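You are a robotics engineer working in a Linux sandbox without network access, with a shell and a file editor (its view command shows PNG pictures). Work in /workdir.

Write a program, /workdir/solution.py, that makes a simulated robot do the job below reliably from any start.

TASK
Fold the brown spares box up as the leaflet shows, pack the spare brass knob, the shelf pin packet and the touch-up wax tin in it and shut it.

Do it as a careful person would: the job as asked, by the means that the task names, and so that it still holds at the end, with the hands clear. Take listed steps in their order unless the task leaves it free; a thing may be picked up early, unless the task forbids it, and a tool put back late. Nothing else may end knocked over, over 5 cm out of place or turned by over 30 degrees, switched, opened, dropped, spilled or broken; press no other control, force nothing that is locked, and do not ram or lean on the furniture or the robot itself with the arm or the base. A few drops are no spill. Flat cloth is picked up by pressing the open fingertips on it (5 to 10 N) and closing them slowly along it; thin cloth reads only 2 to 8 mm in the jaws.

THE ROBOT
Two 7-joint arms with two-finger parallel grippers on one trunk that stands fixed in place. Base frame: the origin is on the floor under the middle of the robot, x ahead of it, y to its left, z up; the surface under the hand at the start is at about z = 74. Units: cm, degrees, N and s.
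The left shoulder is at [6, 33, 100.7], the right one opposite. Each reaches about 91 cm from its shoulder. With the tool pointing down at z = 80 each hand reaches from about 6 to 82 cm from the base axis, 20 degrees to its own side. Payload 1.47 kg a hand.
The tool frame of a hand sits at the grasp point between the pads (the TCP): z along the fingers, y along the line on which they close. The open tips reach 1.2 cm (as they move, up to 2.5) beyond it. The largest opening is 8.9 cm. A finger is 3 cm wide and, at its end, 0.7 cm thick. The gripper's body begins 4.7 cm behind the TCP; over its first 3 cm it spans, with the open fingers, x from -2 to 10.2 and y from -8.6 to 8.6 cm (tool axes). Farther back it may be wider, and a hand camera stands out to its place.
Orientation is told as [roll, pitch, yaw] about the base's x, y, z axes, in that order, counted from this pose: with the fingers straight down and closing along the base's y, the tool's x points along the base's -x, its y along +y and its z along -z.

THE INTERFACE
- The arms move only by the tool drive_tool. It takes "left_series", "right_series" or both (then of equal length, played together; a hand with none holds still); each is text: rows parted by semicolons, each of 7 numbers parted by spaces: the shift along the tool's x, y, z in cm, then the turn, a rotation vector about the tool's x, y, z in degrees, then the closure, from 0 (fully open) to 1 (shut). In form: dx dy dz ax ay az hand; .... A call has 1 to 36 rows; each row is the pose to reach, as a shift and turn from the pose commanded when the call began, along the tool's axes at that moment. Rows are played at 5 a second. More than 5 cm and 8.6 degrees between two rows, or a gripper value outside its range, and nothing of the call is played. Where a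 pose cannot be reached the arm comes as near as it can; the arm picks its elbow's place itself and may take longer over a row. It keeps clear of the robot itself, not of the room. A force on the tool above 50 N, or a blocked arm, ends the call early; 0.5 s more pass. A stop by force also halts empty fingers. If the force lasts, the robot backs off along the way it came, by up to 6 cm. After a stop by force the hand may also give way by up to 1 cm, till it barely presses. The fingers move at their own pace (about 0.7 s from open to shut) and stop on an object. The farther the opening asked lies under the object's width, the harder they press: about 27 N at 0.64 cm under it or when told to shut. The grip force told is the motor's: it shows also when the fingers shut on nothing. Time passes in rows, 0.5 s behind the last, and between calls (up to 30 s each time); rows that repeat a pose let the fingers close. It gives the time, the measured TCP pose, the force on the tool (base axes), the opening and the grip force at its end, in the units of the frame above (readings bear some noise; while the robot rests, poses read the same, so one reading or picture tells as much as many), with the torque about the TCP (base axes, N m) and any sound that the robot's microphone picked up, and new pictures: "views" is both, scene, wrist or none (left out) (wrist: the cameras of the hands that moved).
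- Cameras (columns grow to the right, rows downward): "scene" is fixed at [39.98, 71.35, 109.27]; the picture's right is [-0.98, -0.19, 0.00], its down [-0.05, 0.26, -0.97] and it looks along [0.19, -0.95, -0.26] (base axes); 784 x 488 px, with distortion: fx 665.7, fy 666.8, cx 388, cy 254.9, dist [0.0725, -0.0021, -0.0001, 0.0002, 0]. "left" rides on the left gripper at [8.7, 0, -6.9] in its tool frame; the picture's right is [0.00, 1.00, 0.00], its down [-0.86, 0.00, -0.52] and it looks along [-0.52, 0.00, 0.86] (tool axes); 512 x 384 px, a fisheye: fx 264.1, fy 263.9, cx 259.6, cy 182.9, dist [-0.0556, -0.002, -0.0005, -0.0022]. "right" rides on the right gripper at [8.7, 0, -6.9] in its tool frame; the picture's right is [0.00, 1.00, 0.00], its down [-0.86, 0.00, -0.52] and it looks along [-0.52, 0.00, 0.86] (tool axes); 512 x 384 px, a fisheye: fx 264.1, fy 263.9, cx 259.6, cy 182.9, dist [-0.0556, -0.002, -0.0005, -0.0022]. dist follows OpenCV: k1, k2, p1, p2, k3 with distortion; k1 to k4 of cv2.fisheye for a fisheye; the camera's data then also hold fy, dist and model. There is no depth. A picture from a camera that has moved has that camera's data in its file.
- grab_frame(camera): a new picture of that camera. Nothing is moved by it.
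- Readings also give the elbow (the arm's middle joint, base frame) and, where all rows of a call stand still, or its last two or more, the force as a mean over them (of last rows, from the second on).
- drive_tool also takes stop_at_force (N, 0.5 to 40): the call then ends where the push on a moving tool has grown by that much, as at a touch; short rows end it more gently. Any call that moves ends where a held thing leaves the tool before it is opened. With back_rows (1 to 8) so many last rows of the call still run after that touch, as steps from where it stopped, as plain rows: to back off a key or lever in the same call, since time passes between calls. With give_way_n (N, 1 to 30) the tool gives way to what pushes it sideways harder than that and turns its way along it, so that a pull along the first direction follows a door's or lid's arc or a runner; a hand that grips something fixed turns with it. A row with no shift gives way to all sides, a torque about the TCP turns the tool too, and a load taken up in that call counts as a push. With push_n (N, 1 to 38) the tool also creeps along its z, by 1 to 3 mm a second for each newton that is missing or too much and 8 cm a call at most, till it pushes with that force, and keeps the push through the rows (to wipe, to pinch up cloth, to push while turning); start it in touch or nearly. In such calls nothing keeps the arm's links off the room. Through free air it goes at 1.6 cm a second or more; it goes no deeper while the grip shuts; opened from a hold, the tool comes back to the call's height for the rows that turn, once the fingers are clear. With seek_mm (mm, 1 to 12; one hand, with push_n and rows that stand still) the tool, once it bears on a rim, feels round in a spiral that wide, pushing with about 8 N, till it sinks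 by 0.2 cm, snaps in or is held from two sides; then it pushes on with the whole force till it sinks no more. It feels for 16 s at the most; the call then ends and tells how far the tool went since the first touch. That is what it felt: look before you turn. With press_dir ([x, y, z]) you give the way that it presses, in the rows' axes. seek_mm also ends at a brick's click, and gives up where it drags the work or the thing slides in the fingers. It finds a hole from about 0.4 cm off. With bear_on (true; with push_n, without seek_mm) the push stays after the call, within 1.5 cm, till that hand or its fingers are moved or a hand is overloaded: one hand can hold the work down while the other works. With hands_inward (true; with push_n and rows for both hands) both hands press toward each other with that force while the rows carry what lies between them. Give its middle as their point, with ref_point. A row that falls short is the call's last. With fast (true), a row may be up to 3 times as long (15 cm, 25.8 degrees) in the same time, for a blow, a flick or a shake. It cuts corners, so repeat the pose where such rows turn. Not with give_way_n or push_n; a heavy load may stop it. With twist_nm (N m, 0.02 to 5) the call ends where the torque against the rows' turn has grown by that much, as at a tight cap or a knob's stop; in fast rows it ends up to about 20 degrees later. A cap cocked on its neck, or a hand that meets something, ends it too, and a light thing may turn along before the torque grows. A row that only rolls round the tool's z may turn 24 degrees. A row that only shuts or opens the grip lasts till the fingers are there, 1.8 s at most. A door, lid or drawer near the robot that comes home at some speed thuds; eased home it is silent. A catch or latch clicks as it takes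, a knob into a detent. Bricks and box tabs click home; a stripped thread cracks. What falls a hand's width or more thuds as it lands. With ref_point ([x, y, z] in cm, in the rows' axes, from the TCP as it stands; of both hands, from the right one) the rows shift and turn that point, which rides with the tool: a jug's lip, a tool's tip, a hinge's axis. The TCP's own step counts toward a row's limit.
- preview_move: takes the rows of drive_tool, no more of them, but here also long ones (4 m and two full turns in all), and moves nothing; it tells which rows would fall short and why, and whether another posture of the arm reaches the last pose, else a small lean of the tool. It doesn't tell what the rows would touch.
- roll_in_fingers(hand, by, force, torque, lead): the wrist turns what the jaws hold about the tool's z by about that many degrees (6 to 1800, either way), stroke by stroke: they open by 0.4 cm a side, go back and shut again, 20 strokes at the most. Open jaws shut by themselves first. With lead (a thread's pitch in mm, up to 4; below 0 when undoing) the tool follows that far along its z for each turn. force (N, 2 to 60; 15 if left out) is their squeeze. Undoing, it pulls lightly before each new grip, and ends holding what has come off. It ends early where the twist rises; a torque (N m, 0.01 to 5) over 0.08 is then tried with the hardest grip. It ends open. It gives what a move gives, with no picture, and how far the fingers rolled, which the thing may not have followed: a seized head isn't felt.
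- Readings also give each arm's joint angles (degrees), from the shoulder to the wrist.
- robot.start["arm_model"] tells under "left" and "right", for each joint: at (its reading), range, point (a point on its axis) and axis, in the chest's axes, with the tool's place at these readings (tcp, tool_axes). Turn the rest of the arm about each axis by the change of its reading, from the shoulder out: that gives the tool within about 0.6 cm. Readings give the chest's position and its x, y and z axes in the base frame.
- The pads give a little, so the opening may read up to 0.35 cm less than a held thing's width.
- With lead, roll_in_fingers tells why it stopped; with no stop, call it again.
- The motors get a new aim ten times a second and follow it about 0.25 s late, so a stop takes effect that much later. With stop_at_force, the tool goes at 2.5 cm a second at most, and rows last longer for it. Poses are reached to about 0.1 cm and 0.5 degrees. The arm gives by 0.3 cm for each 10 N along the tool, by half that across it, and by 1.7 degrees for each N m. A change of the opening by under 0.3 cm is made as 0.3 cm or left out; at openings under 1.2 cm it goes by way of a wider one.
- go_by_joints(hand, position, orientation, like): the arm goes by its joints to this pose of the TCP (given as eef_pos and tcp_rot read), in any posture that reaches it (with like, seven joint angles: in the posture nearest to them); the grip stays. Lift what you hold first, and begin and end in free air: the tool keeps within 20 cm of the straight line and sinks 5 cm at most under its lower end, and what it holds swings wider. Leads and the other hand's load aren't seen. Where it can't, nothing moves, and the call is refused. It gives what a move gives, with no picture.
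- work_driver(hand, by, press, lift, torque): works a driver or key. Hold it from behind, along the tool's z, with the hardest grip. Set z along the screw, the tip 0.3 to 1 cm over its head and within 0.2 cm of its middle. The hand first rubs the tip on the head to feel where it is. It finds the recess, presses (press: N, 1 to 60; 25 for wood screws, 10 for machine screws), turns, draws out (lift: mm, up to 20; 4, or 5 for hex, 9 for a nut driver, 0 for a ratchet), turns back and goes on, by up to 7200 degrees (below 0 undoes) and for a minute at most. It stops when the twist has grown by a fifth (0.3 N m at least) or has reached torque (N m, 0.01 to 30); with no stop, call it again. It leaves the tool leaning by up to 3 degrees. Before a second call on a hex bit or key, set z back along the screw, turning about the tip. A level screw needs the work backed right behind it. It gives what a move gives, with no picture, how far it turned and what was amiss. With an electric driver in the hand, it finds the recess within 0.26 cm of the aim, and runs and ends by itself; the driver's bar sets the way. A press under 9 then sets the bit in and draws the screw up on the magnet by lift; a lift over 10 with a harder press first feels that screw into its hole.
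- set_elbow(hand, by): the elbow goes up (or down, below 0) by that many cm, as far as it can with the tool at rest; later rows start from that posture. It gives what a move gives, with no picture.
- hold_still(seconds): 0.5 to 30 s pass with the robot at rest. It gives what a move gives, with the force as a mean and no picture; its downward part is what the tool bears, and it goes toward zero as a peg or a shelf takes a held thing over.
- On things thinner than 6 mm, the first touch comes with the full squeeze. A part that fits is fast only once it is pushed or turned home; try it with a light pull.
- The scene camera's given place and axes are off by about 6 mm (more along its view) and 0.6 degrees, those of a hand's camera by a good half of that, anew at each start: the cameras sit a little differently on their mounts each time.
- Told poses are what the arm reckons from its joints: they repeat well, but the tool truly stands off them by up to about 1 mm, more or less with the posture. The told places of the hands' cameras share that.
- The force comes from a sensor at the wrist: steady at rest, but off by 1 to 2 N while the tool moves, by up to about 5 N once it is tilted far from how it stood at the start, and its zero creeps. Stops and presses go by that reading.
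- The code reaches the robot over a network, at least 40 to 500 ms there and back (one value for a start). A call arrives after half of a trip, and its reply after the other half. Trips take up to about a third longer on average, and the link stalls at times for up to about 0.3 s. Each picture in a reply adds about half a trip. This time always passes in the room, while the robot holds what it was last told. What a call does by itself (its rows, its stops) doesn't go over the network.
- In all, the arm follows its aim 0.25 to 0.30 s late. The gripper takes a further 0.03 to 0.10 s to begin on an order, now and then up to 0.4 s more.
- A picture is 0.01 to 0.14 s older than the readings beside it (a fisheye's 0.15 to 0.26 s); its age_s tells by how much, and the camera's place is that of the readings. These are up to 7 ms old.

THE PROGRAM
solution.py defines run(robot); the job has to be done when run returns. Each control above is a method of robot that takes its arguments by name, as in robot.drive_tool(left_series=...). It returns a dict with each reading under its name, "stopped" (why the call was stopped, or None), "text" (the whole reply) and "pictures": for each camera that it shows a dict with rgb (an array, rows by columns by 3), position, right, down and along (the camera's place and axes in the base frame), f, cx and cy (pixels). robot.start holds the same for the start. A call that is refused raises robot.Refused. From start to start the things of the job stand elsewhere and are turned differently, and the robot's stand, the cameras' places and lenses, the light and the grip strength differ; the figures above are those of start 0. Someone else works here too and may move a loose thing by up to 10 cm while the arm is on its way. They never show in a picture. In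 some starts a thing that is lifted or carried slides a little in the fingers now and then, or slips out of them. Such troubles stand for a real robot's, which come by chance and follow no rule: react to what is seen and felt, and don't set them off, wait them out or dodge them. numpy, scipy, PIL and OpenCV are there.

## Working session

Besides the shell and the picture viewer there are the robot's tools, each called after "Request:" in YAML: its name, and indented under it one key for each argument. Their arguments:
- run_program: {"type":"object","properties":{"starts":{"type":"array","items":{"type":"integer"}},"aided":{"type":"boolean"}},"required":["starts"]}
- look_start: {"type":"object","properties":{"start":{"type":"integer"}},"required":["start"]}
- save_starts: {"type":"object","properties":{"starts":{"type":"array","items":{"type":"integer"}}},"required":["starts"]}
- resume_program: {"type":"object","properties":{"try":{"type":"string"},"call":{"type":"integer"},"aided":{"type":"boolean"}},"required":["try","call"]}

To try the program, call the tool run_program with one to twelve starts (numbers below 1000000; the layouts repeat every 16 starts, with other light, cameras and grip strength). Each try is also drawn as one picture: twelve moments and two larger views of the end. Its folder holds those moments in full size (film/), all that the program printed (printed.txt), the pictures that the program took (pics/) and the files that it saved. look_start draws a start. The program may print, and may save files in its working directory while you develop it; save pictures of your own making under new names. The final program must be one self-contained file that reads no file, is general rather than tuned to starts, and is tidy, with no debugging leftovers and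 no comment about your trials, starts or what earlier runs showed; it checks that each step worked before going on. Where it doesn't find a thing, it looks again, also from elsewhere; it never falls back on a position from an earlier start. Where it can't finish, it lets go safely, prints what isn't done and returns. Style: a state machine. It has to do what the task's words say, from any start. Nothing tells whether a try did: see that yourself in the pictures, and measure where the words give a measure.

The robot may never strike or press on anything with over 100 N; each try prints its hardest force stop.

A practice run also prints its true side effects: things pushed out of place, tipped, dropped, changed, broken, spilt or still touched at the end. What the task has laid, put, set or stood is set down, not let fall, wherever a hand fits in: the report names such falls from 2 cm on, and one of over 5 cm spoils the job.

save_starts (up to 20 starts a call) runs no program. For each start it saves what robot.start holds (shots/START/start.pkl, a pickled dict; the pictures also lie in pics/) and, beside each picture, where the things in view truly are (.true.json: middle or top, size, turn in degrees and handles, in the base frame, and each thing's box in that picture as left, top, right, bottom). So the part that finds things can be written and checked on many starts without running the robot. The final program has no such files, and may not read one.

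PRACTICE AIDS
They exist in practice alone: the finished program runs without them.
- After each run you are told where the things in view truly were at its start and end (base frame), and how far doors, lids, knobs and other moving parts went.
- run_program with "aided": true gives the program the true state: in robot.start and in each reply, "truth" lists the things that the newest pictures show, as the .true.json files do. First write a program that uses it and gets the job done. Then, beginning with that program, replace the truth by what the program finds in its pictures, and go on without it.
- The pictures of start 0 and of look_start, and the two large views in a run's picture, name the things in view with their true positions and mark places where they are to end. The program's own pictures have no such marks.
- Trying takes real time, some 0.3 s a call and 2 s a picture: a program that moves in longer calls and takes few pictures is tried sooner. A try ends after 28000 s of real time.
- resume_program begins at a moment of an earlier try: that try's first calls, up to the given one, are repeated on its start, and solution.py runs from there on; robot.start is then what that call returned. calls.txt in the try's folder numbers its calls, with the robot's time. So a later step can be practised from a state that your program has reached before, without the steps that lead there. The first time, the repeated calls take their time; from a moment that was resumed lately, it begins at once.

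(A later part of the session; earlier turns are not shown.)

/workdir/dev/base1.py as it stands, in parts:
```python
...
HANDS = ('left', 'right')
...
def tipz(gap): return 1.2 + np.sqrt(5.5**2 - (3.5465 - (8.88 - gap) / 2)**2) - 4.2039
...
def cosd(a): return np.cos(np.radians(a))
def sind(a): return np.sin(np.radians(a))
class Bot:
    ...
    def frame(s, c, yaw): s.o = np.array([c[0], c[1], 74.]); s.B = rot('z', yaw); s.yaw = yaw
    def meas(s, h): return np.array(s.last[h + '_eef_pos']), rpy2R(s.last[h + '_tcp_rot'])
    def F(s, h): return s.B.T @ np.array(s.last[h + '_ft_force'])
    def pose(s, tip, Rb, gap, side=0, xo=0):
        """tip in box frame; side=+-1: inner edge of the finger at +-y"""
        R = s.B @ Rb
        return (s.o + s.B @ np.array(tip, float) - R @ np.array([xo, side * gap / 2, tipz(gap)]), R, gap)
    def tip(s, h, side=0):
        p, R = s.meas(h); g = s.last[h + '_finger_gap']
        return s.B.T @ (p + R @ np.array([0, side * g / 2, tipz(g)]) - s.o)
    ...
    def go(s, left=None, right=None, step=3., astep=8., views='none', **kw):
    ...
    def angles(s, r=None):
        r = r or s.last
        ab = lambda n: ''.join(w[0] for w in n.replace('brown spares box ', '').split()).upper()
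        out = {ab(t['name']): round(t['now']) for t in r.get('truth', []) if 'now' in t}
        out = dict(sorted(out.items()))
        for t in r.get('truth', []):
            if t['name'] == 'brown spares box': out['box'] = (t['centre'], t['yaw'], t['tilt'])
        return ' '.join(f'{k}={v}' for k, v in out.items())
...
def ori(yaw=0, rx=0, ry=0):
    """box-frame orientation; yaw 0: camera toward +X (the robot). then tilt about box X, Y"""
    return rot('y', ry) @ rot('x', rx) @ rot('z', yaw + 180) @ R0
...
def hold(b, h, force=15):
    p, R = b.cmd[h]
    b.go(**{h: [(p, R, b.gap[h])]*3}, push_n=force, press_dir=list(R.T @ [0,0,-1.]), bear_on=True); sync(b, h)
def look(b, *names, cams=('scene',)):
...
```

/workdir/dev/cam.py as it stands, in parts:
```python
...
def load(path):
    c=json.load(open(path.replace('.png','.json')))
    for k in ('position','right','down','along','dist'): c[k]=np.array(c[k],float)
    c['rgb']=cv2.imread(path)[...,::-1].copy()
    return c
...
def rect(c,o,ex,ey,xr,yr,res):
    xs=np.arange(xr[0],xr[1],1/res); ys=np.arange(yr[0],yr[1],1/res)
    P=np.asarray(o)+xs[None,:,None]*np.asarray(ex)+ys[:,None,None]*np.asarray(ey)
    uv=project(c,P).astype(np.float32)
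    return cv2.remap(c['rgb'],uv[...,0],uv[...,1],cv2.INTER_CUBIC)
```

Request:
run_program:
  starts: [8]
  aided: true

```text
start 8: the program ran to its end; ended at 36 s after 31 calls; force stops 0; side effects: spares box is still touched; picture: runs/011_start8/film.png
truly, at the start (base frame, cm): brown spares box middle [48.3, -14.8, 74.1], turned 169.0 degrees; spare brass knob middle [55.2, 18.6, 75.8], turned 115.0 degrees; brown spares box inside top [48.2, -14.9, 74.3], turned 169.0 degrees; shelf pin packet middle [48.1, 15.3, 75.3], turned 121.0 degrees; touch-up wax tin middle [41.1, 12.0, 75.3], turned 115.0 degrees; brown spares box right side middle [37.9, -12.7, 74.1], turned to -0.0 degrees (shut 90.0, open 0.0); brown spares box front wall middle [50.2, -5.4, 74.1], turned to -0.0 degrees (shut 90.0, open 0.0); spares dish middle [48.1, 15.3, 74.7], turned 115.0 degrees; brown spares box back wall middle [46.4, -24.1, 74.1], turned to -0.0 degrees (shut 90.0, open 0.0); brown spares box right front ear middle [39.9, -3.1, 74.1], turned to -0.0 degrees (shut 90.0, open 0.0); brown spares box right back ear middle [36.0, -22.0, 74.1], turned to 0.0 degrees (shut 90.0, open 0.0); brown spares box wall top middle [50.7, -2.7, 74.1], turned to -0.0 degrees (shut 90.0, open 0.0); brown spares box left side middle [58.6, -16.8, 74.1], turned to -0.0 degrees (shut 90.0, open 0.0); brown spares box inner wall middle [51.2, 0.0, 74.1], turned to 0.0 degrees (shut 90.0, open 0.0); brown spares box left front ear middle [60.5, -7.3, 74.1], turned to -0.0 degrees (shut 90.0, open 0.0); brown spares box left back ear middle [56.7, -26.2, 74.1], turned to 0.0 degrees (shut 90.0, open 0.0)
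truly, at the end (base frame, cm): brown spares box middle [48.9, -15.2, 74.1], turned 169.0 degrees; spare brass knob middle [55.2, 18.6, 75.8], turned 115.0 degrees; brown spares box inside top [48.9, -15.4, 74.3], turned 169.0 degrees; shelf pin packet middle [48.1, 15.3, 75.3], turned 121.0 degrees; touch-up wax tin middle [41.1, 12.0, 75.3], turned 115.0 degrees; brown spares box right side middle [38.6, -13.2, 74.8], turned to 14.7 degrees (shut 90.0, open 0.0); brown spares box left side middle [59.3, -17.2, 74.2], turned to 0.0 degrees (shut 90.0, open 0.0); brown spares box front wall middle [50.7, -5.8, 74.2], turned to 0.0 degrees (shut 90.0, open 0.0); brown spares box left front ear middle [61.1, -7.7, 74.2], turned to 0.0 degrees (shut 90.0, open 0.0); brown spares box right front ear middle [40.5, -3.7, 74.8], turned to 0.0 degrees (shut 90.0, open 0.0); brown spares box right back ear middle [36.8, -22.6, 74.8], turned to 0.0 degrees (shut 90.0, open 0.0); brown spares box wall top middle [51.2, -3.1, 74.2], turned to -0.0 degrees (shut 90.0, open 0.0); brown spares box back wall middle [47.1, -24.6, 74.1], turned to 0.0 degrees (shut 90.0, open 0.0); brown spares box left back ear middle [57.5, -26.6, 74.2], turned to 0.0 degrees (shut 90.0, open 0.0); brown spares box inner wall middle [51.8, -0.5, 74.2], turned to -0.0 degrees (shut 90.0, open 0.0); brown spares box right lid wing middle [36.0, -32.0, 74.2], turned to 0.0 degrees (shut 90.0, open 0.0)
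truly, parts that move: brown spares box right side turns from 90 (shut) to 0 (open) degrees: -0 at the start, -0 to 38.3 on the way, 14.7 at the end; brown spares box front wall turns from 90 (shut) to 0 (open) degrees: -0 at the start, -0 to -0 on the way, 0 at the end; brown spares box back wall turns from 90 (shut) to 0 (open) degrees: -0 at the start, -0 to -0 on the way, 0 at the end; brown spares box right front ear turns from 90 (shut) to 0 (open) degrees: -0 at the start, -0 to -0 on the way, 0 at the end; brown spares box right back ear turns from 90 (shut) to 0 (open) degrees: 0 at the start, 0 to 0 on the way, 0 at the end; brown spares box wall top turns from 90 (shut) to 0 (open) degrees: -0 at the start, -0 to -0 on the way, -0 at the end; brown spares box left side turns from 90 (shut) to 0 (open) degrees: -0 at the start, -0 to -0 on the way, 0 at the end; brown spares box inner wall turns from 90 (shut) to 0 (open) degrees: 0 at the start, 0 to 0 on the way, -0 at the end
SHORT left [ 52.25 -13.97  78.11] [ 52.35 -14.95  77.84] ["left joints allow a turn about the tool's z of: [60.0, -290.0]", "right joints allow a turn about the tool's z of: [300.0, -40.0]"]
[  6.83 -10.49  32.7 ] [-3.75 -0.96  0.27]
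12.73 0.02 [15.59 -0.03  7.8 ] [ 1.9  -7.68 35.6 ] box=([48.5, -15.0, 74.1], 169.0, 0)
4 12.54 0.03 [16.14  1.2 ] Ft -1.1 Fr 16.1 [-1.39 -5.97 35.6 ] 
8 12.40 0.24 [18.61 -0.6 ] Ft 1.5 Fr 18.6 [-3.83 -3.9  35.4 ] RS=3
12 12.31 0.49 [20.2 -0.6] Ft 2.6 Fr 20.0 [-4.24 -3.88 36.7 ] 
16 12.23 0.86 [19.77 -0.3 ] Ft 3.8 Fr 19.4 [-4.49 -3.62 36.7 ] RS=10
20 12.17 1.18 [19.79 -0.1 ] Ft 4.9 Fr 19.2 [-4.94 -3.41 36.5 ] 
24 12.07 1.52 [20.07  1.2 ] Ft 5.2 Fr 19.4 [-5.19 -3.15 36.4 ] RS=18
28 11.92 1.88 [20.56  3.2 ] Ft 5.1 Fr 20.2 [-5.53 -3.01 36.3 ] 
32 11.76 2.23 [19.98  4.7 ] Ft 5.1 Fr 19.9 [-5.74 -2.95 36.2 ] RS=28
36 11.54 2.59 [19.59  6.6 ] Ft 5.0 Fr 20.1 [-5.96 -2.89 36.1 ] 
40 11.27 3.00 [18.28  8.2 ] Ft 4.9 Fr 19.4 [-5.96 -2.89 36.1 ] RS=38
free RS=15 box=([48.9, -15.2, 74.1], 169.0, 0)
60 10.58 3.11 [ 0.49 -0.1 ] RS=15
free RS=15 box=([48.9, -15.2, 74.1], 169.0, 0)
```

```bash
cd /workdir; ls runs/011_start8/film runs/011_start8/pics | tr '\n' ' '; python3 -c "
import cv2,glob,numpy as np
f=sorted(glob.glob('runs/011_start8/pics/*scene.png'))
cv2.imwrite('v/a.png',np.hstack([cv2.imread(f[1]),cv2.imread(f[6])]))"
```

```text
runs/011_start8/film: 00_0s.png 01_5s.png 02_11s.png 03_13s.png 04_16s.png 05_18s.png 06_23s.png 07_26s.png 08_29s.png 09_33s.png 10_36s.png 11_36s.png  runs/011_start8/pics: 000_left.json 000_left.png 000_right.json 000_right.png 000_scene.json 000_scene.png 010_scene.json 010_scene.png 013_scene.json 013_scene.png 016_scene.json 016_scene.png 019_scene.json 019_scene.png 022_scene.json 022_scene.png 025_scene.json 025_scene.png 027_scene.json 027_scene.png 030_scene.json 030_scene.png 032_scene.json 032_scene.png 
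```

View /workdir/v/a.png

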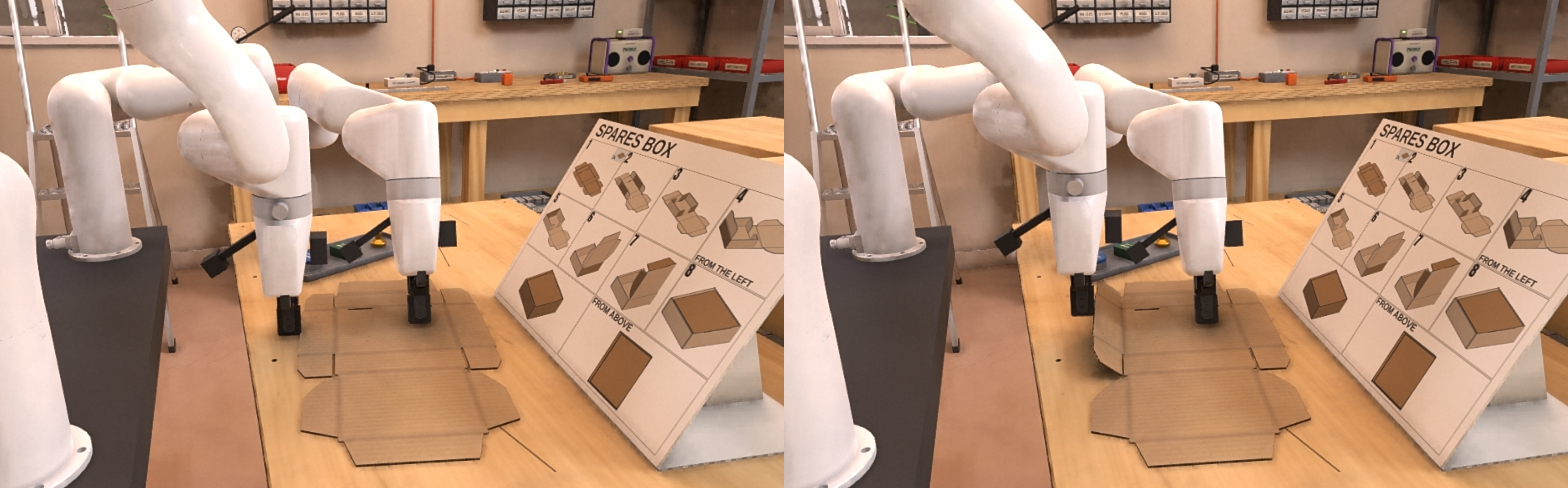

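```bash
cd /workdir
cat > /tmp/a.py <<'E'
import sys; sys.path.insert(0,'/workdir/dev')
from cam import *
tiles=[]
res=4
for s in range(16):
    im=None
    for cam in ('right','left'):
        c=load(f'shots/{s}/pics/000_{cam}.png')
        r=rect(c,[0,0,74.2],[0,-1,0],[-1,0,0],(-60,60),(-105,-15),res)
        if im is None: im=r; yr=c['position'][1]
        else:
            k=int((60-(yr+c['position'][1])/2-4)*res); im[:,:k]=r[:,:k]
    im=np.ascontiguousarray(im[...,::-1])
    for x in range(20,101,10):
        for y in range(-50,51,10): cv2.circle(im,((60-y)*res,(105-x)*res),2 if (y==0 or x==50) else 1,(0,0,255),-1)
    cv2.putText(im,str(s),(5,25),0,0.9,(255,0,0),2)
    tiles.append(im)
cv2.imwrite('v/a.png',np.vstack([np.hstack(tiles[i*4:i*4+4]) for i in range(4)]))
E
python3 /tmp/a.py
```

```text
(no output)
```

View /workdir/v/a.png

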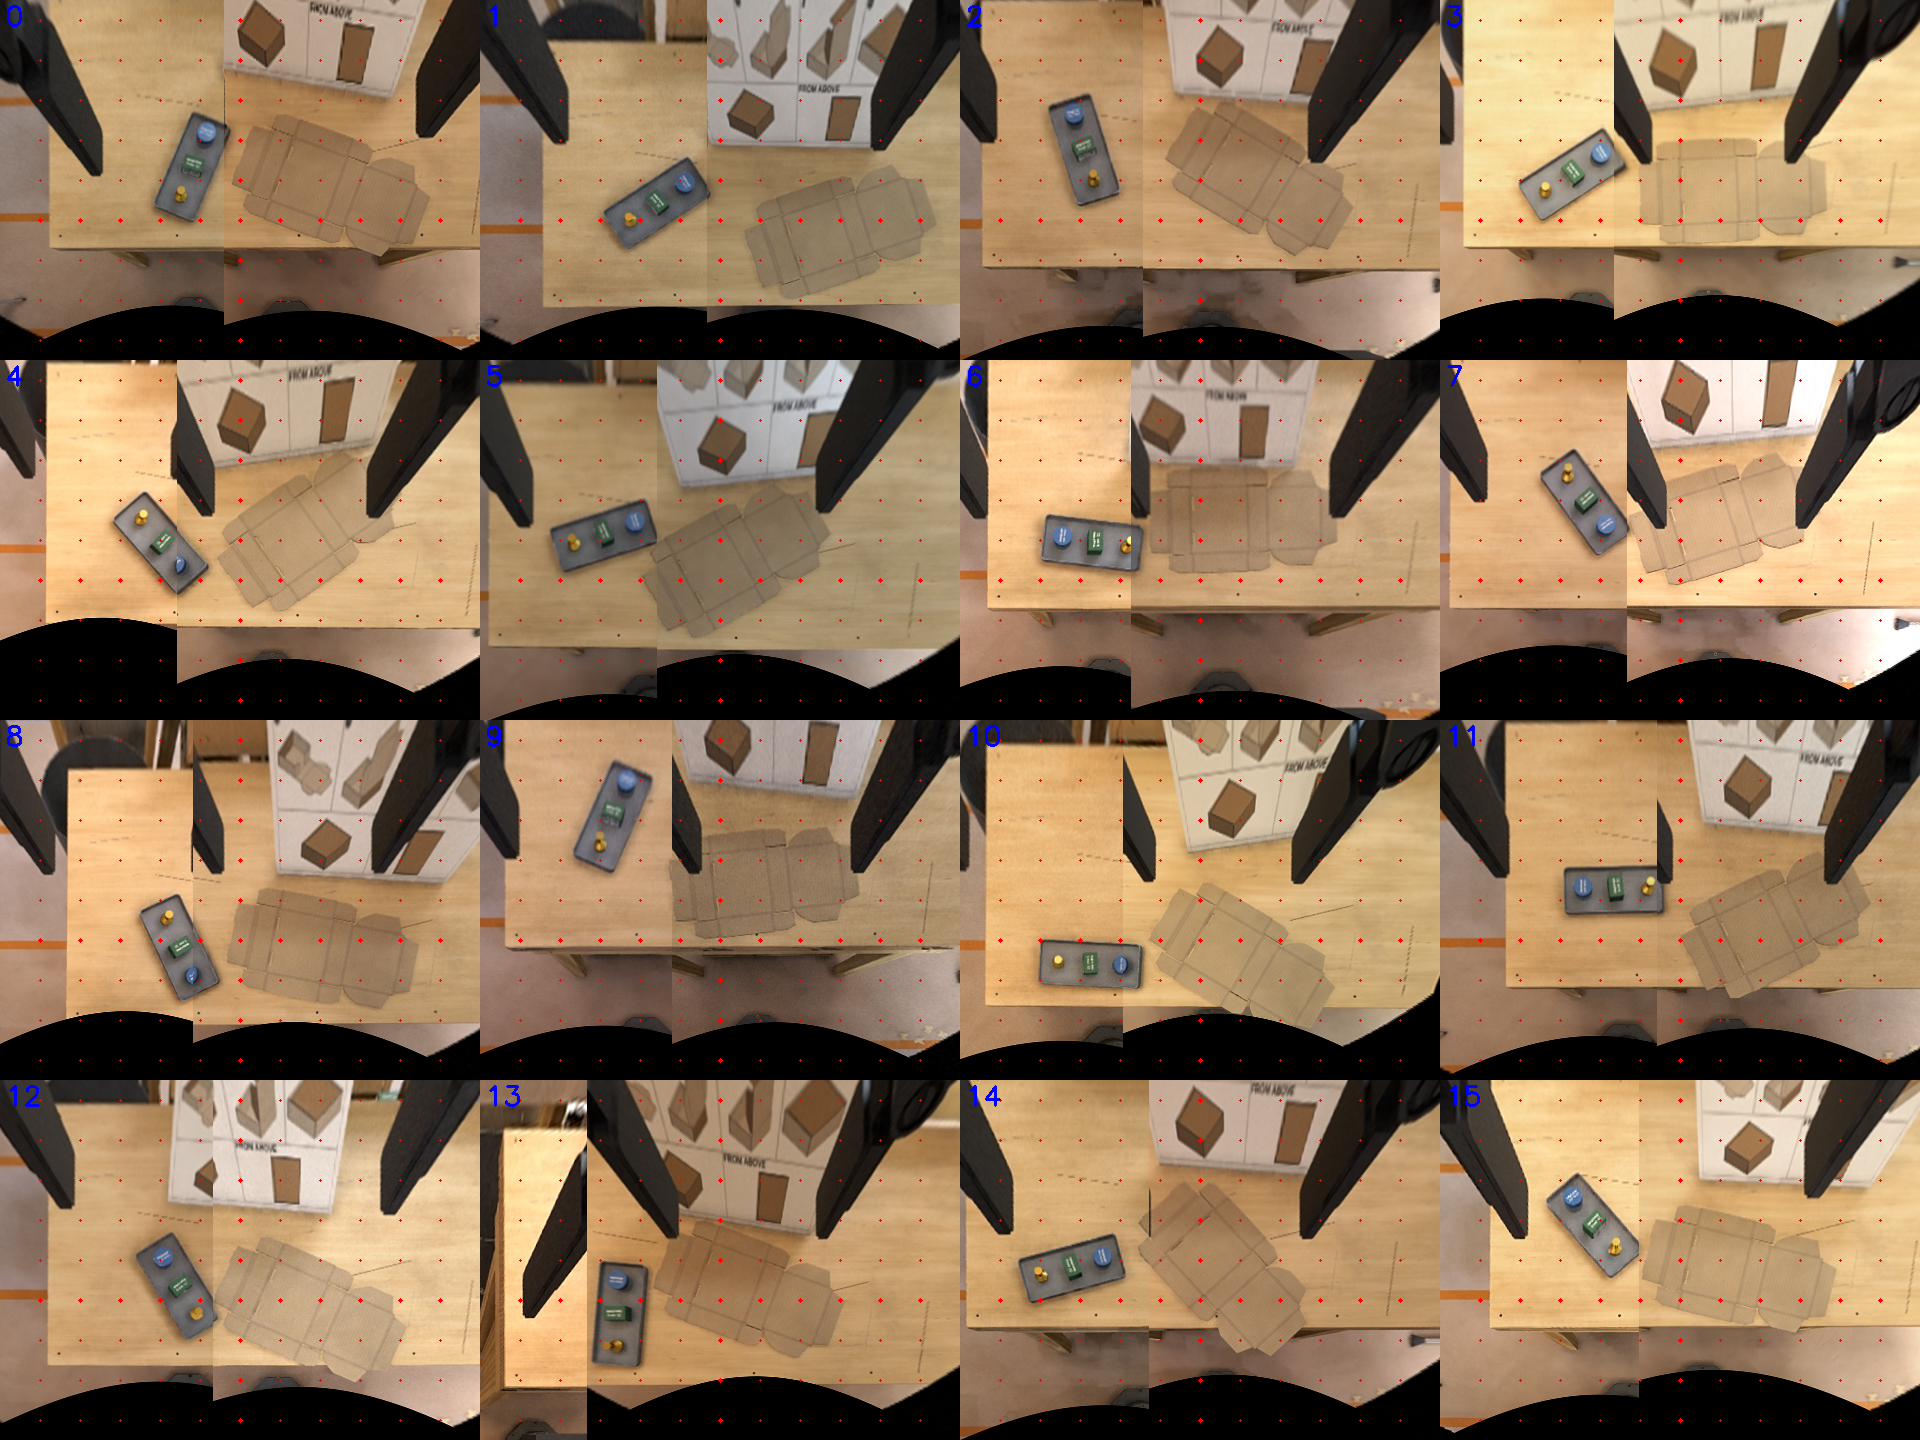

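```bash
cd /workdir
cat >> dev/base1.py <<'E'
def shift(b, h, d): p, R = b.cmd[h]; return (p + b.B @ np.array(d, float), R, b.gap[h])
def resync(b):
    for h in HANDS: b.cmd[h] = b.meas(h)
def f2(v): return '(' + ' '.join('%.2f' % x for x in v) + ')'
def f1(v): return '(' + ' '.join('%.1f' % x for x in v) + ')'
def reframe(b, cam='scene'):
    r = b.r.grab_frame(camera=cam)
    T = {t['name']: t for t in r['truth']}; t = T['brown spares box']
    ax = [x['axis'] for x in T.values() if 'axis' in x and x['name'].endswith(('front wall', 'wall top', 'inner wall'))]
    b.frame(t['centre'], t['yaw'] % 360); return b.angles(r)
E
cat dev/base1.py > solution.py; cat >> solution.py <<'E'
def run(robot):
    b = Bot(robot); b.frame([48.3,-14.8], 169)
    O = {'left': ori(0, rx=25), 'right': ori(0, rx=-25)}; S={'left':1,'right':-1}
    zc=0.53*sind(25)
    P=lambda h,x,z: b.pose([S[h]*(x+1.5),0,z+zc],O[h],0)
    both=lambda x,z,**k: b.go(left=P('left',x,z),right=P('right',x,z),**k)
    b.go(left=P('left',14,12),right=P('right',14,12))
    both(13.6,1); both(13.6,-0.08,step=0.4)
    st=lambda: ' '.join(f2(b.tip(h)-[S[h]*1.5,0,zc])+f1(b.F(h)) for h in HANDS)
    print(st())
    both(12.97-0.9,-0.08,step=0.3); print(st())
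    for th in (6,12,18,24,32,40,50,60):
        pre=np.interp(th,[0,25,60],[0.95,0.95,0.6]); r=4.82-pre
        both(8.15+r*cosd(th),-0.08+r*sind(th)+0.1,step=0.25); print(th,st(),look(b,'RS','LS') if th in (12,24,40,60) else '')
    both(13.5,3.2,step=0.4); print(st(),look(b,'RS','LS','box'))
    both(13.3,1,step=0.6)
    for x,z in ((11,2),(9.5,3),(8.3,3.6),(7.5,3.8),(6.8,3.8)):
        both(x,z,step=0.4); print(st(),look(b,'RS','LS') if x<9 else '')
    for x in (7.3,7.8,8.3,8.8,10):
        both(x,3.8,step=0.3); print(st())
    print(look(b))
E
```

```text
(no output)
```

Request:
run_program:
  starts: [8]
  aided: true

```text
start 8: the program ran to its end; ended at 35 s after 33 calls; force stops 0; side effects: none; picture: runs/012_start8/film.png
truly, at the start (base frame, cm): brown spares box middle [48.3, -14.8, 74.1], turned 169.0 degrees; spare brass knob middle [55.2, 18.6, 75.8], turned 115.0 degrees; brown spares box inside top [48.2, -14.9, 74.3], turned 169.0 degrees; shelf pin packet middle [48.1, 15.3, 75.3], turned 121.0 degrees; touch-up wax tin middle [41.1, 12.0, 75.3], turned 115.0 degrees; brown spares box right side middle [37.9, -12.7, 74.1], turned to -0.0 degrees (shut 90.0, open 0.0); brown spares box front wall middle [50.2, -5.4, 74.1], turned to -0.0 degrees (shut 90.0, open 0.0); spares dish middle [48.1, 15.3, 74.7], turned 115.0 degrees; brown spares box back wall middle [46.4, -24.1, 74.1], turned to -0.0 degrees (shut 90.0, open 0.0); brown spares box right front ear middle [39.9, -3.1, 74.1], turned to -0.0 degrees (shut 90.0, open 0.0); brown spares box right back ear middle [36.0, -22.0, 74.1], turned to 0.0 degrees (shut 90.0, open 0.0); brown spares box wall top middle [50.7, -2.7, 74.1], turned to -0.0 degrees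 (shut 90.0, open 0.0); brown spares box left side middle [58.6, -16.8, 74.1], turned to -0.0 degrees (shut 90.0, open 0.0); brown spares box inner wall middle [51.2, 0.0, 74.1], turned to 0.0 degrees (shut 90.0, open 0.0); brown spares box left front ear middle [60.5, -7.3, 74.1], turned to -0.0 degrees (shut 90.0, open 0.0); brown spares box left back ear middle [56.7, -26.2, 74.1], turned to 0.0 degrees (shut 90.0, open 0.0)
truly, at the end (base frame, cm): brown spares box middle [50.4, -15.4, 74.2], turned 170.0 degrees; spare brass knob middle [55.2, 18.6, 75.8], turned 115.0 degrees; brown spares box inside top [50.4, -15.6, 74.3], turned 170.0 degrees; shelf pin packet middle [48.1, 15.3, 75.3], turned 121.0 degrees; touch-up wax tin middle [41.1, 12.0, 75.3], turned 115.0 degrees; brown spares box left side middle [60.8, -17.3, 74.5], turned to 7.4 degrees (shut 90.0, open 0.0); brown spares box right side middle [40.0, -13.5, 74.2], turned to -0.4 degrees (shut 90.0, open 0.0); brown spares box left back ear middle [59.1, -26.7, 74.5], turned to -0.2 degrees (shut 90.0, open 0.0); brown spares box right front ear middle [41.8, -3.9, 74.2], turned to 0.9 degrees (shut 90.0, open 0.0); brown spares box left front ear middle [62.5, -7.7, 74.5], turned to -0.2 degrees (shut 90.0, open 0.0); brown spares box right back ear middle [38.3, -22.9, 74.2], turned to 0.5 degrees (shut 90.0, open 0.0); brown spares box back wall middle [48.7, -24.8, 74.2], turned to -0.3 degrees (shut 90.0, open 0.0); brown spares box front wall middle [52.1, -6.0, 74.2], turned to 0.4 degrees (shut 90.0, open 0.0); brown spares box wall top middle [52.6, -3.3, 74.2], turned to 0.1 degrees (shut 90.0, open 0.0); brown spares box left lid wing middle [56.4, -35.7, 74.2], turned to 1.0 degrees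 (shut 90.0, open 0.0); spares box leaflet middle [74.6, -30.5, 87.3], turned -94.0 degrees
truly, parts that move: brown spares box right side turns from 90 (shut) to 0 (open) degrees: -0 at the start, -0.4 to 13.2 on the way, -0.4 at the end; brown spares box front wall turns from 90 (shut) to 0 (open) degrees: -0 at the start, -0 to 0.4 on the way, 0.4 at the end; brown spares box back wall turns from 90 (shut) to 0 (open) degrees: -0 at the start, -0.7 to -0 on the way, -0.3 at the end; brown spares box right front ear turns from 90 (shut) to 0 (open) degrees: -0 at the start, -0 to 0.9 on the way, 0.9 at the end; brown spares box right back ear turns from 90 (shut) to 0 (open) degrees: 0 at the start, 0 to 0.5 on the way, 0.5 at the end; brown spares box wall top turns from 90 (shut) to 0 (open) degrees: -0 at the start, -0 to 0.1 on the way, 0.1 at the end; brown spares box left side turns from 90 (shut) to 0 (open) degrees: -0 at the start, -0 to 13.6 on the way, 7.4 at the end; brown spares box inner wall turns from 90 (shut) to 0 (open) degrees: 0 at the start, 0 to 0.1 on the way, 0.1 at the end
(13.67 -0.03 -0.03)(1.0 -1.2 3.0) (-13.58 0.02 -0.05)(-0.1 -0.6 0.1)
(12.88 -0.01 -0.02)(12.3 -4.3 7.8) (-12.88 0.30 0.19)(-10.4 -0.3 -1.0)
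6 (13.02 0.06 0.10)(11.6 -0.5 -0.3) (-12.78 0.31 0.63)(-11.5 -0.3 -0.4) 
12 (13.01 0.11 0.53)(12.1 -0.4 -0.7) (-12.75 0.36 1.14)(-12.3 -0.5 -0.8) LS=2 RS=2
18 (12.99 0.14 0.84)(12.9 -0.4 -0.9) (-12.76 0.35 1.46)(-12.9 -0.1 -0.6) 
24 (12.93 0.13 1.20)(14.8 -0.4 -0.8) (-12.75 0.43 1.90)(-14.4 -0.3 -0.7) LS=6 RS=7
32 (12.87 0.19 1.70)(15.4 -0.5 -1.0) (-12.61 0.48 2.47)(-15.1 -0.2 -0.5) 
40 (11.19 -0.04 2.57)(0.1 0.1 -0.1) (-11.21 -0.01 2.57)(0.2 -0.7 -0.7) LS=7 RS=0
50 (10.82 0.01 3.13)(0.1 0.0 -0.1) (-10.81 -0.01 3.14)(0.1 -0.7 -0.7) 
60 (10.28 -0.01 3.66)(-0.2 -0.0 -0.3) (-10.31 0.09 3.63)(0.4 -0.8 -0.5) LS=7 RS=0
(13.49 -0.01 3.16)(-0.1 -0.0 -0.2) (-13.51 0.04 3.16)(0.4 -0.6 -0.3) LS=7 RS=0 box=([50.4, -15.4, 74.2], 170.0, 0)
(11.06 -0.05 2.02)(0.1 0.1 -0.2) (-11.02 0.04 1.95)(0.2 -0.7 -0.4) 
(9.54 -0.02 3.01)(-0.2 -0.0 -0.2) (-9.52 0.06 2.98)(0.3 -0.8 -0.6) 
(8.31 -0.05 3.59)(0.0 -0.1 -0.1) (-8.33 0.07 3.58)(-0.0 -0.5 -0.3) LS=7 RS=0
(7.52 0.00 3.78)(0.1 0.0 -0.1) (-7.50 0.00 3.77)(0.5 -0.9 -0.5) LS=7 RS=0
(6.84 0.04 3.76)(0.0 0.0 0.0) (-6.83 0.07 3.79)(0.3 -0.8 -0.3) LS=7 RS=0
(7.33 -0.03 3.76)(-0.2 -0.1 -0.2) (-7.27 0.04 3.80)(0.4 -0.8 -0.5)
(7.81 -0.07 3.74)(-0.4 0.2 -0.4) (-7.80 0.10 3.82)(0.4 -0.4 -0.2)
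(8.31 -0.01 3.82)(-0.3 -0.1 -0.2) (-8.34 0.04 3.78)(0.3 -0.9 -0.7)
(8.79 -0.05 3.77)(-0.3 0.0 -0.2) (-8.79 0.07 3.80)(0.4 -0.8 -0.5)
(10.01 -0.03 3.81)(-0.2 0.1 0.0) (-9.98 0.03 3.76)(0.2 -0.7 -0.6)
BW=0 FW=0 LBE=0 LFE=0 LLW=1 LS=7 RBE=0 RFE=1 RS=0 WT=0 box=([50.4, -15.4, 74.2], 170.0, 0)
```

```bash
cd /workdir; cat dev/base1.py > solution.py; cat >> solution.py <<'E'
def run(robot):
    b = Bot(robot); b.frame([48.3,-14.8], 169)
    O = {'left': ori(0, rx=25), 'right': ori(0, rx=-25)}; S={'left':1,'right':-1}
    zc=0.53*sind(25)
    off={h:np.zeros(3) for h in HANDS}
    P=lambda h,x,z: b.pose(np.array([S[h]*(x+1.5),0,z+zc])+off[h],O[h],0)
    both=lambda x,z,**k: b.go(left=P('left',x,z),right=P('right',x,z),**k)
    b.go(left=P('left',14,12),right=P('right',14,12))
    both(13.6,1); both(13.6,-0.08,step=0.4)
    st=lambda: ' '.join(f2(b.tip(h)-[S[h]*1.5,0,zc])+f1(b.F(h)) for h in HANDS)
    def fb(H,z,zg=0.8):
        f=(b.F('left')[0]-b.F('right')[0])/2
        for h in HANDS:
            t=b.tip(h)
            off[h][0]-=S[h]*np.clip((H-f)/18,-0.6,0.6)
            off[h][1]-=0.7*t[1]
            off[h][2]+=zg*(z-(t[2]-zc))
            if t[2]-zc<0.05 and b.F(h)[2]>3: off[h][2]+=(b.F(h)[2]-3)/30
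    print(st())
    for i in range(4):
        both(12.97-0.3,0,step=0.3); print(st()); fb(26,-0.03)
    for th in (4,8,13,18,24,32,40,50,60):
        H=np.interp(th,[0,24,40,60],[26,26,20,13]); z=4.82*sind(th)
        both(8.15+4.82*cosd(th)-0.3,z,step=0.25); print(th,st(),look(b,'RS','LS') if th in (8,18,32,60) else ''); fb(H,z)
        if b.F('left')[0]<2: return
    off={h:np.zeros(3) for h in HANDS}
    both(13.5,3.2,step=0.4); print(st(),look(b,'RS','LS','box'))
    both(13.3,1,step=0.6)
    for x,z in ((11,2),(9.5,3),(8.3,3.6),(7.5,3.8),(6.5,3.8)):
        both(x,z,step=0.4); print(st(),look(b,'RS','LS') if x<9 else '')
    for x in (7.3,7.8,8.3,8.8,10):
        both(x,3.8,step=0.3); print(st())
    print(look(b))
E
```

```text
(no output)
```

Request:
run_program:
  starts: [8]
  aided: true

```text
start 8: the program ran to its end; ended at 41 s after 37 calls; force stops 0; side effects: spares box right side is still touched; spares box left side is still touched; picture: runs/013_start8/film.png
truly, at the start (base frame, cm): brown spares box middle [48.3, -14.8, 74.1], turned 169.0 degrees; spare brass knob middle [55.2, 18.6, 75.8], turned 115.0 degrees; brown spares box inside top [48.2, -14.9, 74.3], turned 169.0 degrees; shelf pin packet middle [48.1, 15.3, 75.3], turned 121.0 degrees; touch-up wax tin middle [41.1, 12.0, 75.3], turned 115.0 degrees; brown spares box right side middle [37.9, -12.7, 74.1], turned to -0.0 degrees (shut 90.0, open 0.0); brown spares box front wall middle [50.2, -5.4, 74.1], turned to -0.0 degrees (shut 90.0, open 0.0); spares dish middle [48.1, 15.3, 74.7], turned 115.0 degrees; brown spares box back wall middle [46.4, -24.1, 74.1], turned to -0.0 degrees (shut 90.0, open 0.0); brown spares box right front ear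 middle [39.9, -3.1, 74.1], turned to -0.0 degrees (shut 90.0, open 0.0); brown spares box right back ear middle [36.0, -22.0, 74.1], turned to 0.0 degrees (shut 90.0, open 0.0); brown spares box wall top middle [50.7, -2.7, 74.1], turned to -0.0 degrees (shut 90.0, open 0.0); brown spares box left side middle [58.6, -16.8, 74.1], turned to -0.0 degrees (shut 90.0, open 0.0); brown spares box inner wall middle [51.2, 0.0, 74.1], turned to 0.0 degrees (shut 90.0, open 0.0); brown spares box left front ear middle [60.5, -7.3, 74.1], turned to -0.0 degrees (shut 90.0, open 0.0); brown spares box left back ear middle [56.7, -26.2, 74.1], turned to 0.0 degrees (shut 90.0, open 0.0)
truly, at the end (base frame, cm): brown spares box middle [49.3, -14.9, 74.2], turned 168.0 degrees; spare brass knob middle [55.2, 18.6, 75.8], turned 115.0 degrees; brown spares box inside top [49.3, -15.0, 74.3], turned 168.0 degrees; shelf pin packet middle [48.1, 15.3, 75.3], turned 121.0 degrees; touch-up wax tin middle [41.1, 12.0, 75.3], turned 115.0 degrees; brown spares box left side middle [57.7, -16.6, 76.5], turned to 80.7 degrees (shut 90.0, open 0.0); brown spares box right side middle [40.0, -12.9, 76.1], turned to 54.5 degrees (shut 90.0, open 0.0); brown spares box left back ear middle [55.8, -25.9, 76.5], turned to -1.2 degrees (shut 90.0, open 0.0); brown spares box right front ear middle [41.9, -3.4, 76.1], turned to 0.0 degrees (shut 90.0, open 0.0); brown spares box right back ear middle [38.0, -22.3, 76.1], turned to 0.0 degrees (shut 90.0, open 0.0); brown spares box left front ear middle [59.7, -7.1, 76.5], turned to -0.4 degrees (shut 90.0, open 0.0); brown spares box back wall middle [47.4, -24.3, 74.1], turned to -0.0 degrees (shut 90.0, open 0.0); brown spares box front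 wall middle [51.3, -5.5, 74.2], turned to 0.3 degrees (shut 90.0, open 0.0); brown spares box wall top middle [51.8, -2.8, 74.2], turned to -0.0 degrees (shut 90.0, open 0.0); brown spares box left lid wing middle [54.8, -35.3, 74.2], turned to 0.9 degrees (shut 90.0, open 0.0); spares box leaflet middle [74.6, -30.5, 87.3], turned -94.0 degrees
truly, parts that move: brown spares box right side turns from 90 (shut) to 0 (open) degrees: -0 at the start, -0 to 91.7 on the way, 54.5 at the end; brown spares box front wall turns from 90 (shut) to 0 (open) degrees: -0 at the start, -0 to 0.3 on the way, 0.3 at the end; brown spares box back wall turns from 90 (shut) to 0 (open) degrees: -0 at the start, -0.4 to 1.1 on the way, -0 at the end; brown spares box right front ear turns from 90 (shut) to 0 (open) degrees: -0 at the start, -0 to -0 on the way, 0 at the end; brown spares box right back ear turns from 90 (shut) to 0 (open) degrees: 0 at the start, 0 to 0 on the way, 0 at the end; brown spares box wall top turns from 90 (shut) to 0 (open) degrees: -0 at the start, -0 to -0 on the way, -0 at the end; brown spares box left side turns from 90 (shut) to 0 (open) degrees: -0 at the start, -0 to 134.6 on the way, 80.7 at the end; brown spares box inner wall turns from 90 (shut) to 0 (open) degrees: 0 at the start, 0 to 0 on the way, -0 at the end
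(13.67 -0.03 -0.03)(1.0 -1.2 3.0) (-13.58 0.02 -0.05)(-0.1 -0.6 0.1)
(12.89 0.04 -0.02)(3.4 0.0 1.1) (-12.89 0.09 0.02)(-2.5 -0.7 -0.3)
(12.91 0.10 -0.03)(10.4 -1.0 3.7) (-12.89 0.31 0.20)(-10.3 -0.5 -0.9)
(12.90 0.14 -0.02)(19.1 -3.6 7.0) (-12.85 0.22 0.32)(-19.0 -0.2 -0.6)
(12.91 0.13 -0.01)(22.3 -2.3 6.0) (-12.86 0.21 0.21)(-23.0 0.1 0.5)
4 (13.01 0.06 0.05)(23.7 -0.5 0.1) (-12.76 0.08 0.38)(-24.3 -0.1 0.2) 
8 (12.90 0.07 0.68)(24.9 -0.3 1.1) (-12.71 -0.01 0.76)(-24.6 0.6 0.7) LS=9 RS=8
13 (12.79 0.04 1.16)(26.2 -0.9 2.8) (-12.63 -0.01 1.16)(-26.1 0.1 1.3) 
18 (12.65 0.05 1.69)(26.2 -1.6 5.2) (-12.49 0.00 1.59)(-25.3 -0.6 3.5) LS=19 RS=21
24 (12.39 0.06 2.21)(26.7 -1.9 8.8) (-12.26 -0.00 2.19)(-23.0 0.5 6.5) 
32 (11.85 0.06 2.99)(26.7 -4.5 16.3) (-11.95 -0.02 2.71)(-22.6 1.3 9.9) LS=34 RS=39
40 (11.19 0.04 3.63)(24.2 -4.8 23.2) (-11.53 -0.04 3.23)(-20.3 2.1 12.6) 
50 (9.62 0.12 4.48)(12.1 -2.7 28.5) (-10.92 -0.04 3.77)(-16.9 3.6 15.7) 
60 (8.08 0.11 4.69)(2.8 1.6 29.1) (-10.03 -0.06 4.28)(-13.1 5.3 20.6) LS=65 RS=92
(13.52 -0.04 3.18)(-0.3 -0.2 -0.1) (-13.49 0.05 3.15)(0.3 -1.0 -0.7) LS=31 RS=42 box=([48.3, -14.6, 74.2], 169.0, 0)
(11.09 -0.02 2.06)(1.7 0.3 0.6) (-11.08 0.09 2.09)(-1.8 -0.6 0.1) 
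(9.63 -0.01 2.96)(3.1 -0.4 -0.4) (-9.64 0.03 3.05)(-2.8 -0.7 -0.7) 
(8.46 -0.04 3.54)(3.8 -0.2 -0.3) (-8.42 0.03 3.74)(-3.2 -0.6 0.9) LS=87 RS=91
(7.65 -0.03 3.73)(3.9 -0.2 -0.4) (-7.64 0.07 3.88)(-3.5 -0.7 -1.0) LS=110 RS=90
(6.65 -0.04 3.76)(3.6 -0.3 -0.3) (-6.63 0.09 3.84)(-3.3 -0.4 0.4) LS=135 RS=88
(7.31 -0.12 3.80)(1.1 -0.3 -0.6) (-7.29 -0.02 3.83)(-0.6 -1.3 1.6)
(7.84 -0.09 3.82)(1.1 0.2 -0.1) (-7.82 0.06 3.82)(-0.4 -1.0 0.9)
(8.32 0.00 3.74)(0.8 -0.0 -0.4) (-8.34 0.03 3.83)(-0.6 -0.5 0.8)
(8.83 -0.07 3.77)(0.7 -0.1 0.0) (-8.81 0.07 3.75)(-0.6 -0.6 -0.2)
(10.01 -0.09 3.77)(-0.2 -0.1 -0.2) (-10.06 0.07 3.83)(-0.3 -0.5 -0.6)
BW=0 FW=0 LBE=-1 LFE=0 LLW=1 LS=81 RBE=0 RFE=0 RS=54 WT=0 box=([49.3, -14.9, 74.2], 168.0, 0)
```

```bash
cd /workdir; sed -n 18,26p runs/013_start8/calls.txt; cat >> dev/base1.py <<'E'
def holdat(b, h, xy, R, force=15):
    b.go(**{h: b.pose([*xy, 7], R, 0)}); b.go(**{h: b.pose([*xy, 1.0], R, 0)}); hold(b, h, force); hold(b, h, force)
E
cat dev/base1.py > solution.py; cat >> solution.py <<'E'
def run(robot):
    b = Bot(robot); print(reframe(b))
    L=ori(0,rx=35); R=ori(0,rx=-20); zc=0.53*sind(20)
    b.go(left=shift(b,'left',[0,0,8]),right=shift(b,'right',[0,0,8]))
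    b.go(left=b.pose([8,-15,12],L,0)); b.go(left=b.pose([-3,-5.5,12],L,0))
    holdat(b,'left',[-3,-5.5],L); print(b.F('left'))
    b.go(right=b.pose([-10,16,12],R,0)); b.go(right=b.pose([14,14,10],R,0)); b.go(right=b.pose([15,4.5,4],R,0))
    def P(a,r=4.0):
        if a<80: x=8.15+4.82*cosd(a)+0.15*sind(a); z=max(0.3,4.82*sind(a)-1)
        else: x=8.15+r*cosd(a)+0.15*sind(a); z=0.15+r*sind(a)-0.15*cosd(a)
        return b.pose([x+1.5,4.5,z+zc],R,0)
    cur=10
    def to(a,lk=False):
        nonlocal cur
        b.go(right=[P(x) for x in np.linspace(cur,a,max(2,int(abs(a-cur)/6)+1))[1:]],step=0.5); cur=a
        t=b.tip('right')-[1.5+8.15,0,zc+0.15]; F=b.F('right')
        return '%d:M%.3f'%(a,(F[0]*(t[2] if a>=80 else 4.82*sind(a))-F[2]*t[0])/100)+(' '+look(b,'RS') if lk else '')
    b.go(right=P(10))
    print([to(a) for a in (40,50,60,70,80)],to(90,1))
    print([to(a) for a in (85,80,70,60,50,40)],to(20,1))
    print([to(a) for a in (60,70,80,90,100,110)],to(120,1))
    print([to(a) for a in (115,110,100,90,80,70,60)],to(40,1))
    print([to(a) for a in (90,110,130,140)],to(150,1))
    print([to(a) for a in (145,140,130,120,110,100,90,80)],to(60,1))
    print([to(a) for a in (140,150)])
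    for i in range(3):
        b.last=robot.hold_still(seconds=5); print(to(150))
    print(to(60,1))
    print([to(a) for a in (150,160,170)],to(175,1))
    print(to(60,1))
    robot.hold_still(seconds=30); print(look(b))
E
```

```text
18 20.6 s drive_tool
19 22.1 s drive_tool
20 22.1 s grab_frame
21 25.6 s drive_tool
22 25.8 s grab_frame
23 27.2 s drive_tool
24 29.2 s drive_tool
25 30.9 s drive_tool
26 32.3 s drive_tool
```

Request:
resume_program:
  try: "013_start8"
  call: 21
  aided: true

```text
start 8: the program ran to its end; ended at 167 s after 80 calls; force stops 0; side effects: spares box is still touched; picture: runs/014_start8/film.png
truly, at the start (base frame, cm): brown spares box middle [48.3, -14.8, 74.1], turned 169.0 degrees; spare brass knob middle [55.2, 18.6, 75.8], turned 115.0 degrees; brown spares box inside top [48.2, -14.9, 74.3], turned 169.0 degrees; shelf pin packet middle [48.1, 15.3, 75.3], turned 121.0 degrees; touch-up wax tin middle [41.1, 12.0, 75.3], turned 115.0 degrees; brown spares box right side middle [37.9, -12.7, 74.1], turned to -0.0 degrees (shut 90.0, open 0.0); brown spares box front wall middle [50.2, -5.4, 74.1], turned to -0.0 degrees (shut 90.0, open 0.0); spares dish middle [48.1, 15.3, 74.7], turned 115.0 degrees; brown spares box back wall middle [46.4, -24.1, 74.1], turned to -0.0 degrees (shut 90.0, open 0.0); brown spares box right front ear middle [39.9, -3.1, 74.1], turned to -0.0 degrees (shut 90.0, open 0.0); brown spares box right back ear middle [36.0, -22.0, 74.1], turned to 0.0 degrees (shut 90.0, open 0.0); brown spares box wall top middle [50.7, -2.7, 74.1], turned to -0.0 degrees (shut 90.0, open 0.0); brown spares box left side middle [58.6, -16.8, 74.1], turned to -0.0 degrees (shut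 90.0, open 0.0); brown spares box inner wall middle [51.2, 0.0, 74.1], turned to 0.0 degrees (shut 90.0, open 0.0); brown spares box left front ear middle [60.5, -7.3, 74.1], turned to -0.0 degrees (shut 90.0, open 0.0); brown spares box left back ear middle [56.7, -26.2, 74.1], turned to 0.0 degrees (shut 90.0, open 0.0)
truly, at the end (base frame, cm): brown spares box middle [48.7, -14.9, 74.1], turned 170.0 degrees; spare brass knob middle [55.2, 18.6, 75.8], turned 115.0 degrees; brown spares box inside top [48.6, -15.0, 74.3], turned 170.0 degrees; shelf pin packet middle [48.1, 15.3, 75.3], turned 121.0 degrees; touch-up wax tin middle [41.1, 12.0, 75.3], turned 115.0 degrees; brown spares box front wall middle [50.4, -5.4, 74.1], turned to 0.0 degrees (shut 90.0, open 0.0); brown spares box right back ear middle [37.7, -22.2, 76.6], turned to -28.4 degrees (shut 90.0, open 0.0); brown spares box wall top middle [50.9, -2.7, 74.2], turned to -0.0 degrees (shut 90.0, open 0.0); brown spares box right side middle [40.7, -13.4, 76.6], turned to 90.3 degrees (shut 90.0, open 0.0); brown spares box left front ear middle [60.5, -7.1, 75.4], turned to -0.0 degrees (shut 90.0, open 0.0); brown spares box inner wall middle [51.4, -0.1, 74.2], turned to -0.0 degrees (shut 90.0, open 0.0); brown spares box left side middle [58.7, -16.7, 75.4], turned to 30.8 degrees (shut 90.0, open 0.0); brown spares box right front ear middle [40.8, -4.0, 76.6], turned to -31.3 degrees (shut 90.0, open 0.0); brown spares box back wall middle [46.9, -24.3, 74.2], turned to 0.0 degrees (shut 90.0, open 0.0); brown spares box right lid wing middle [35.9, -31.8, 74.2], turned to 0.0 degrees (shut 90.0, open 0.0); brown spares box left back ear middle [57.0, -26.1, 75.4], turned to -0.0 degrees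 (shut 90.0, open 0.0)
truly, parts that move: brown spares box right side turns from 90 (shut) to 0 (open) degrees: -0 at the start, -0 to 156.8 on the way, 90.3 at the end; brown spares box front wall turns from 90 (shut) to 0 (open) degrees: -0 at the start, -0 to -0 on the way, 0 at the end; brown spares box back wall turns from 90 (shut) to 0 (open) degrees: -0 at the start, -0 to -0 on the way, 0 at the end; brown spares box right front ear turns from 90 (shut) to 0 (open) degrees: -0 at the start, -65 to -0 on the way, -31.3 at the end; brown spares box right back ear turns from 90 (shut) to 0 (open) degrees: 0 at the start, -57.7 to 0 on the way, -28.4 at the end; brown spares box wall top turns from 90 (shut) to 0 (open) degrees: -0 at the start, -0 to -0 on the way, -0 at the end; brown spares box left side turns from 90 (shut) to 0 (open) degrees: -0 at the start, -0 to 65.3 on the way, 30.8 at the end; brown spares box inner wall turns from 90 (shut) to 0 (open) degrees: 0 at the start, 0 to 0 on the way, -0 at the end
BW=0 FW=0 LBE=0 LFE=0 LLW=0 LS=31 RBE=0 RFE=0 RS=42 WT=0 box=([48.3, -14.6, 74.2], 169.0, 0)
[ 4.22 -3.87 14.9 ]
['40:M0.037', '50:M0.059', '60:M0.081', '70:M0.114', '80:M0.087'] 90:M0.114 RS=88
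['85:M0.087', '80:M0.090', '70:M0.063', '60:M0.056', '50:M0.019', '40:M-0.004'] 20:M0.021 RS=46
['60:M0.076', '70:M0.068', '80:M0.081', '90:M0.123', '100:M0.133', '110:M0.145'] 120:M0.105 RS=115
['115:M0.085', '110:M0.094', '100:M0.066', '90:M0.063', '80:M0.036', '70:M0.025', '60:M0.009'] 40:M0.021 RS=59
['90:M0.083', '110:M0.132', '130:M0.135', '140:M0.193'] 150:M0.438 RS=142
['145:M0.198', '140:M0.105', '130:M0.066', '120:M0.048', '110:M0.045', '100:M0.033', '90:M0.035', '80:M0.014'] 60:M0.019 RS=77
['140:M0.169', '150:M0.432']
150:M0.342
150:M0.337
150:M0.319
60:M-0.002 RS=86
['150:M0.334', '160:M0.679', '170:M0.857'] 175:M1.295 RS=157
60:M0.004 RS=90
BW=0 FW=0 IW=0 LBE=0 LFE=0 LS=31 RBE=-28 RFE=-31 RLW=0 RS=90 WT=0 box=([48.7, -14.9, 74.1], 170.0, 0)
```

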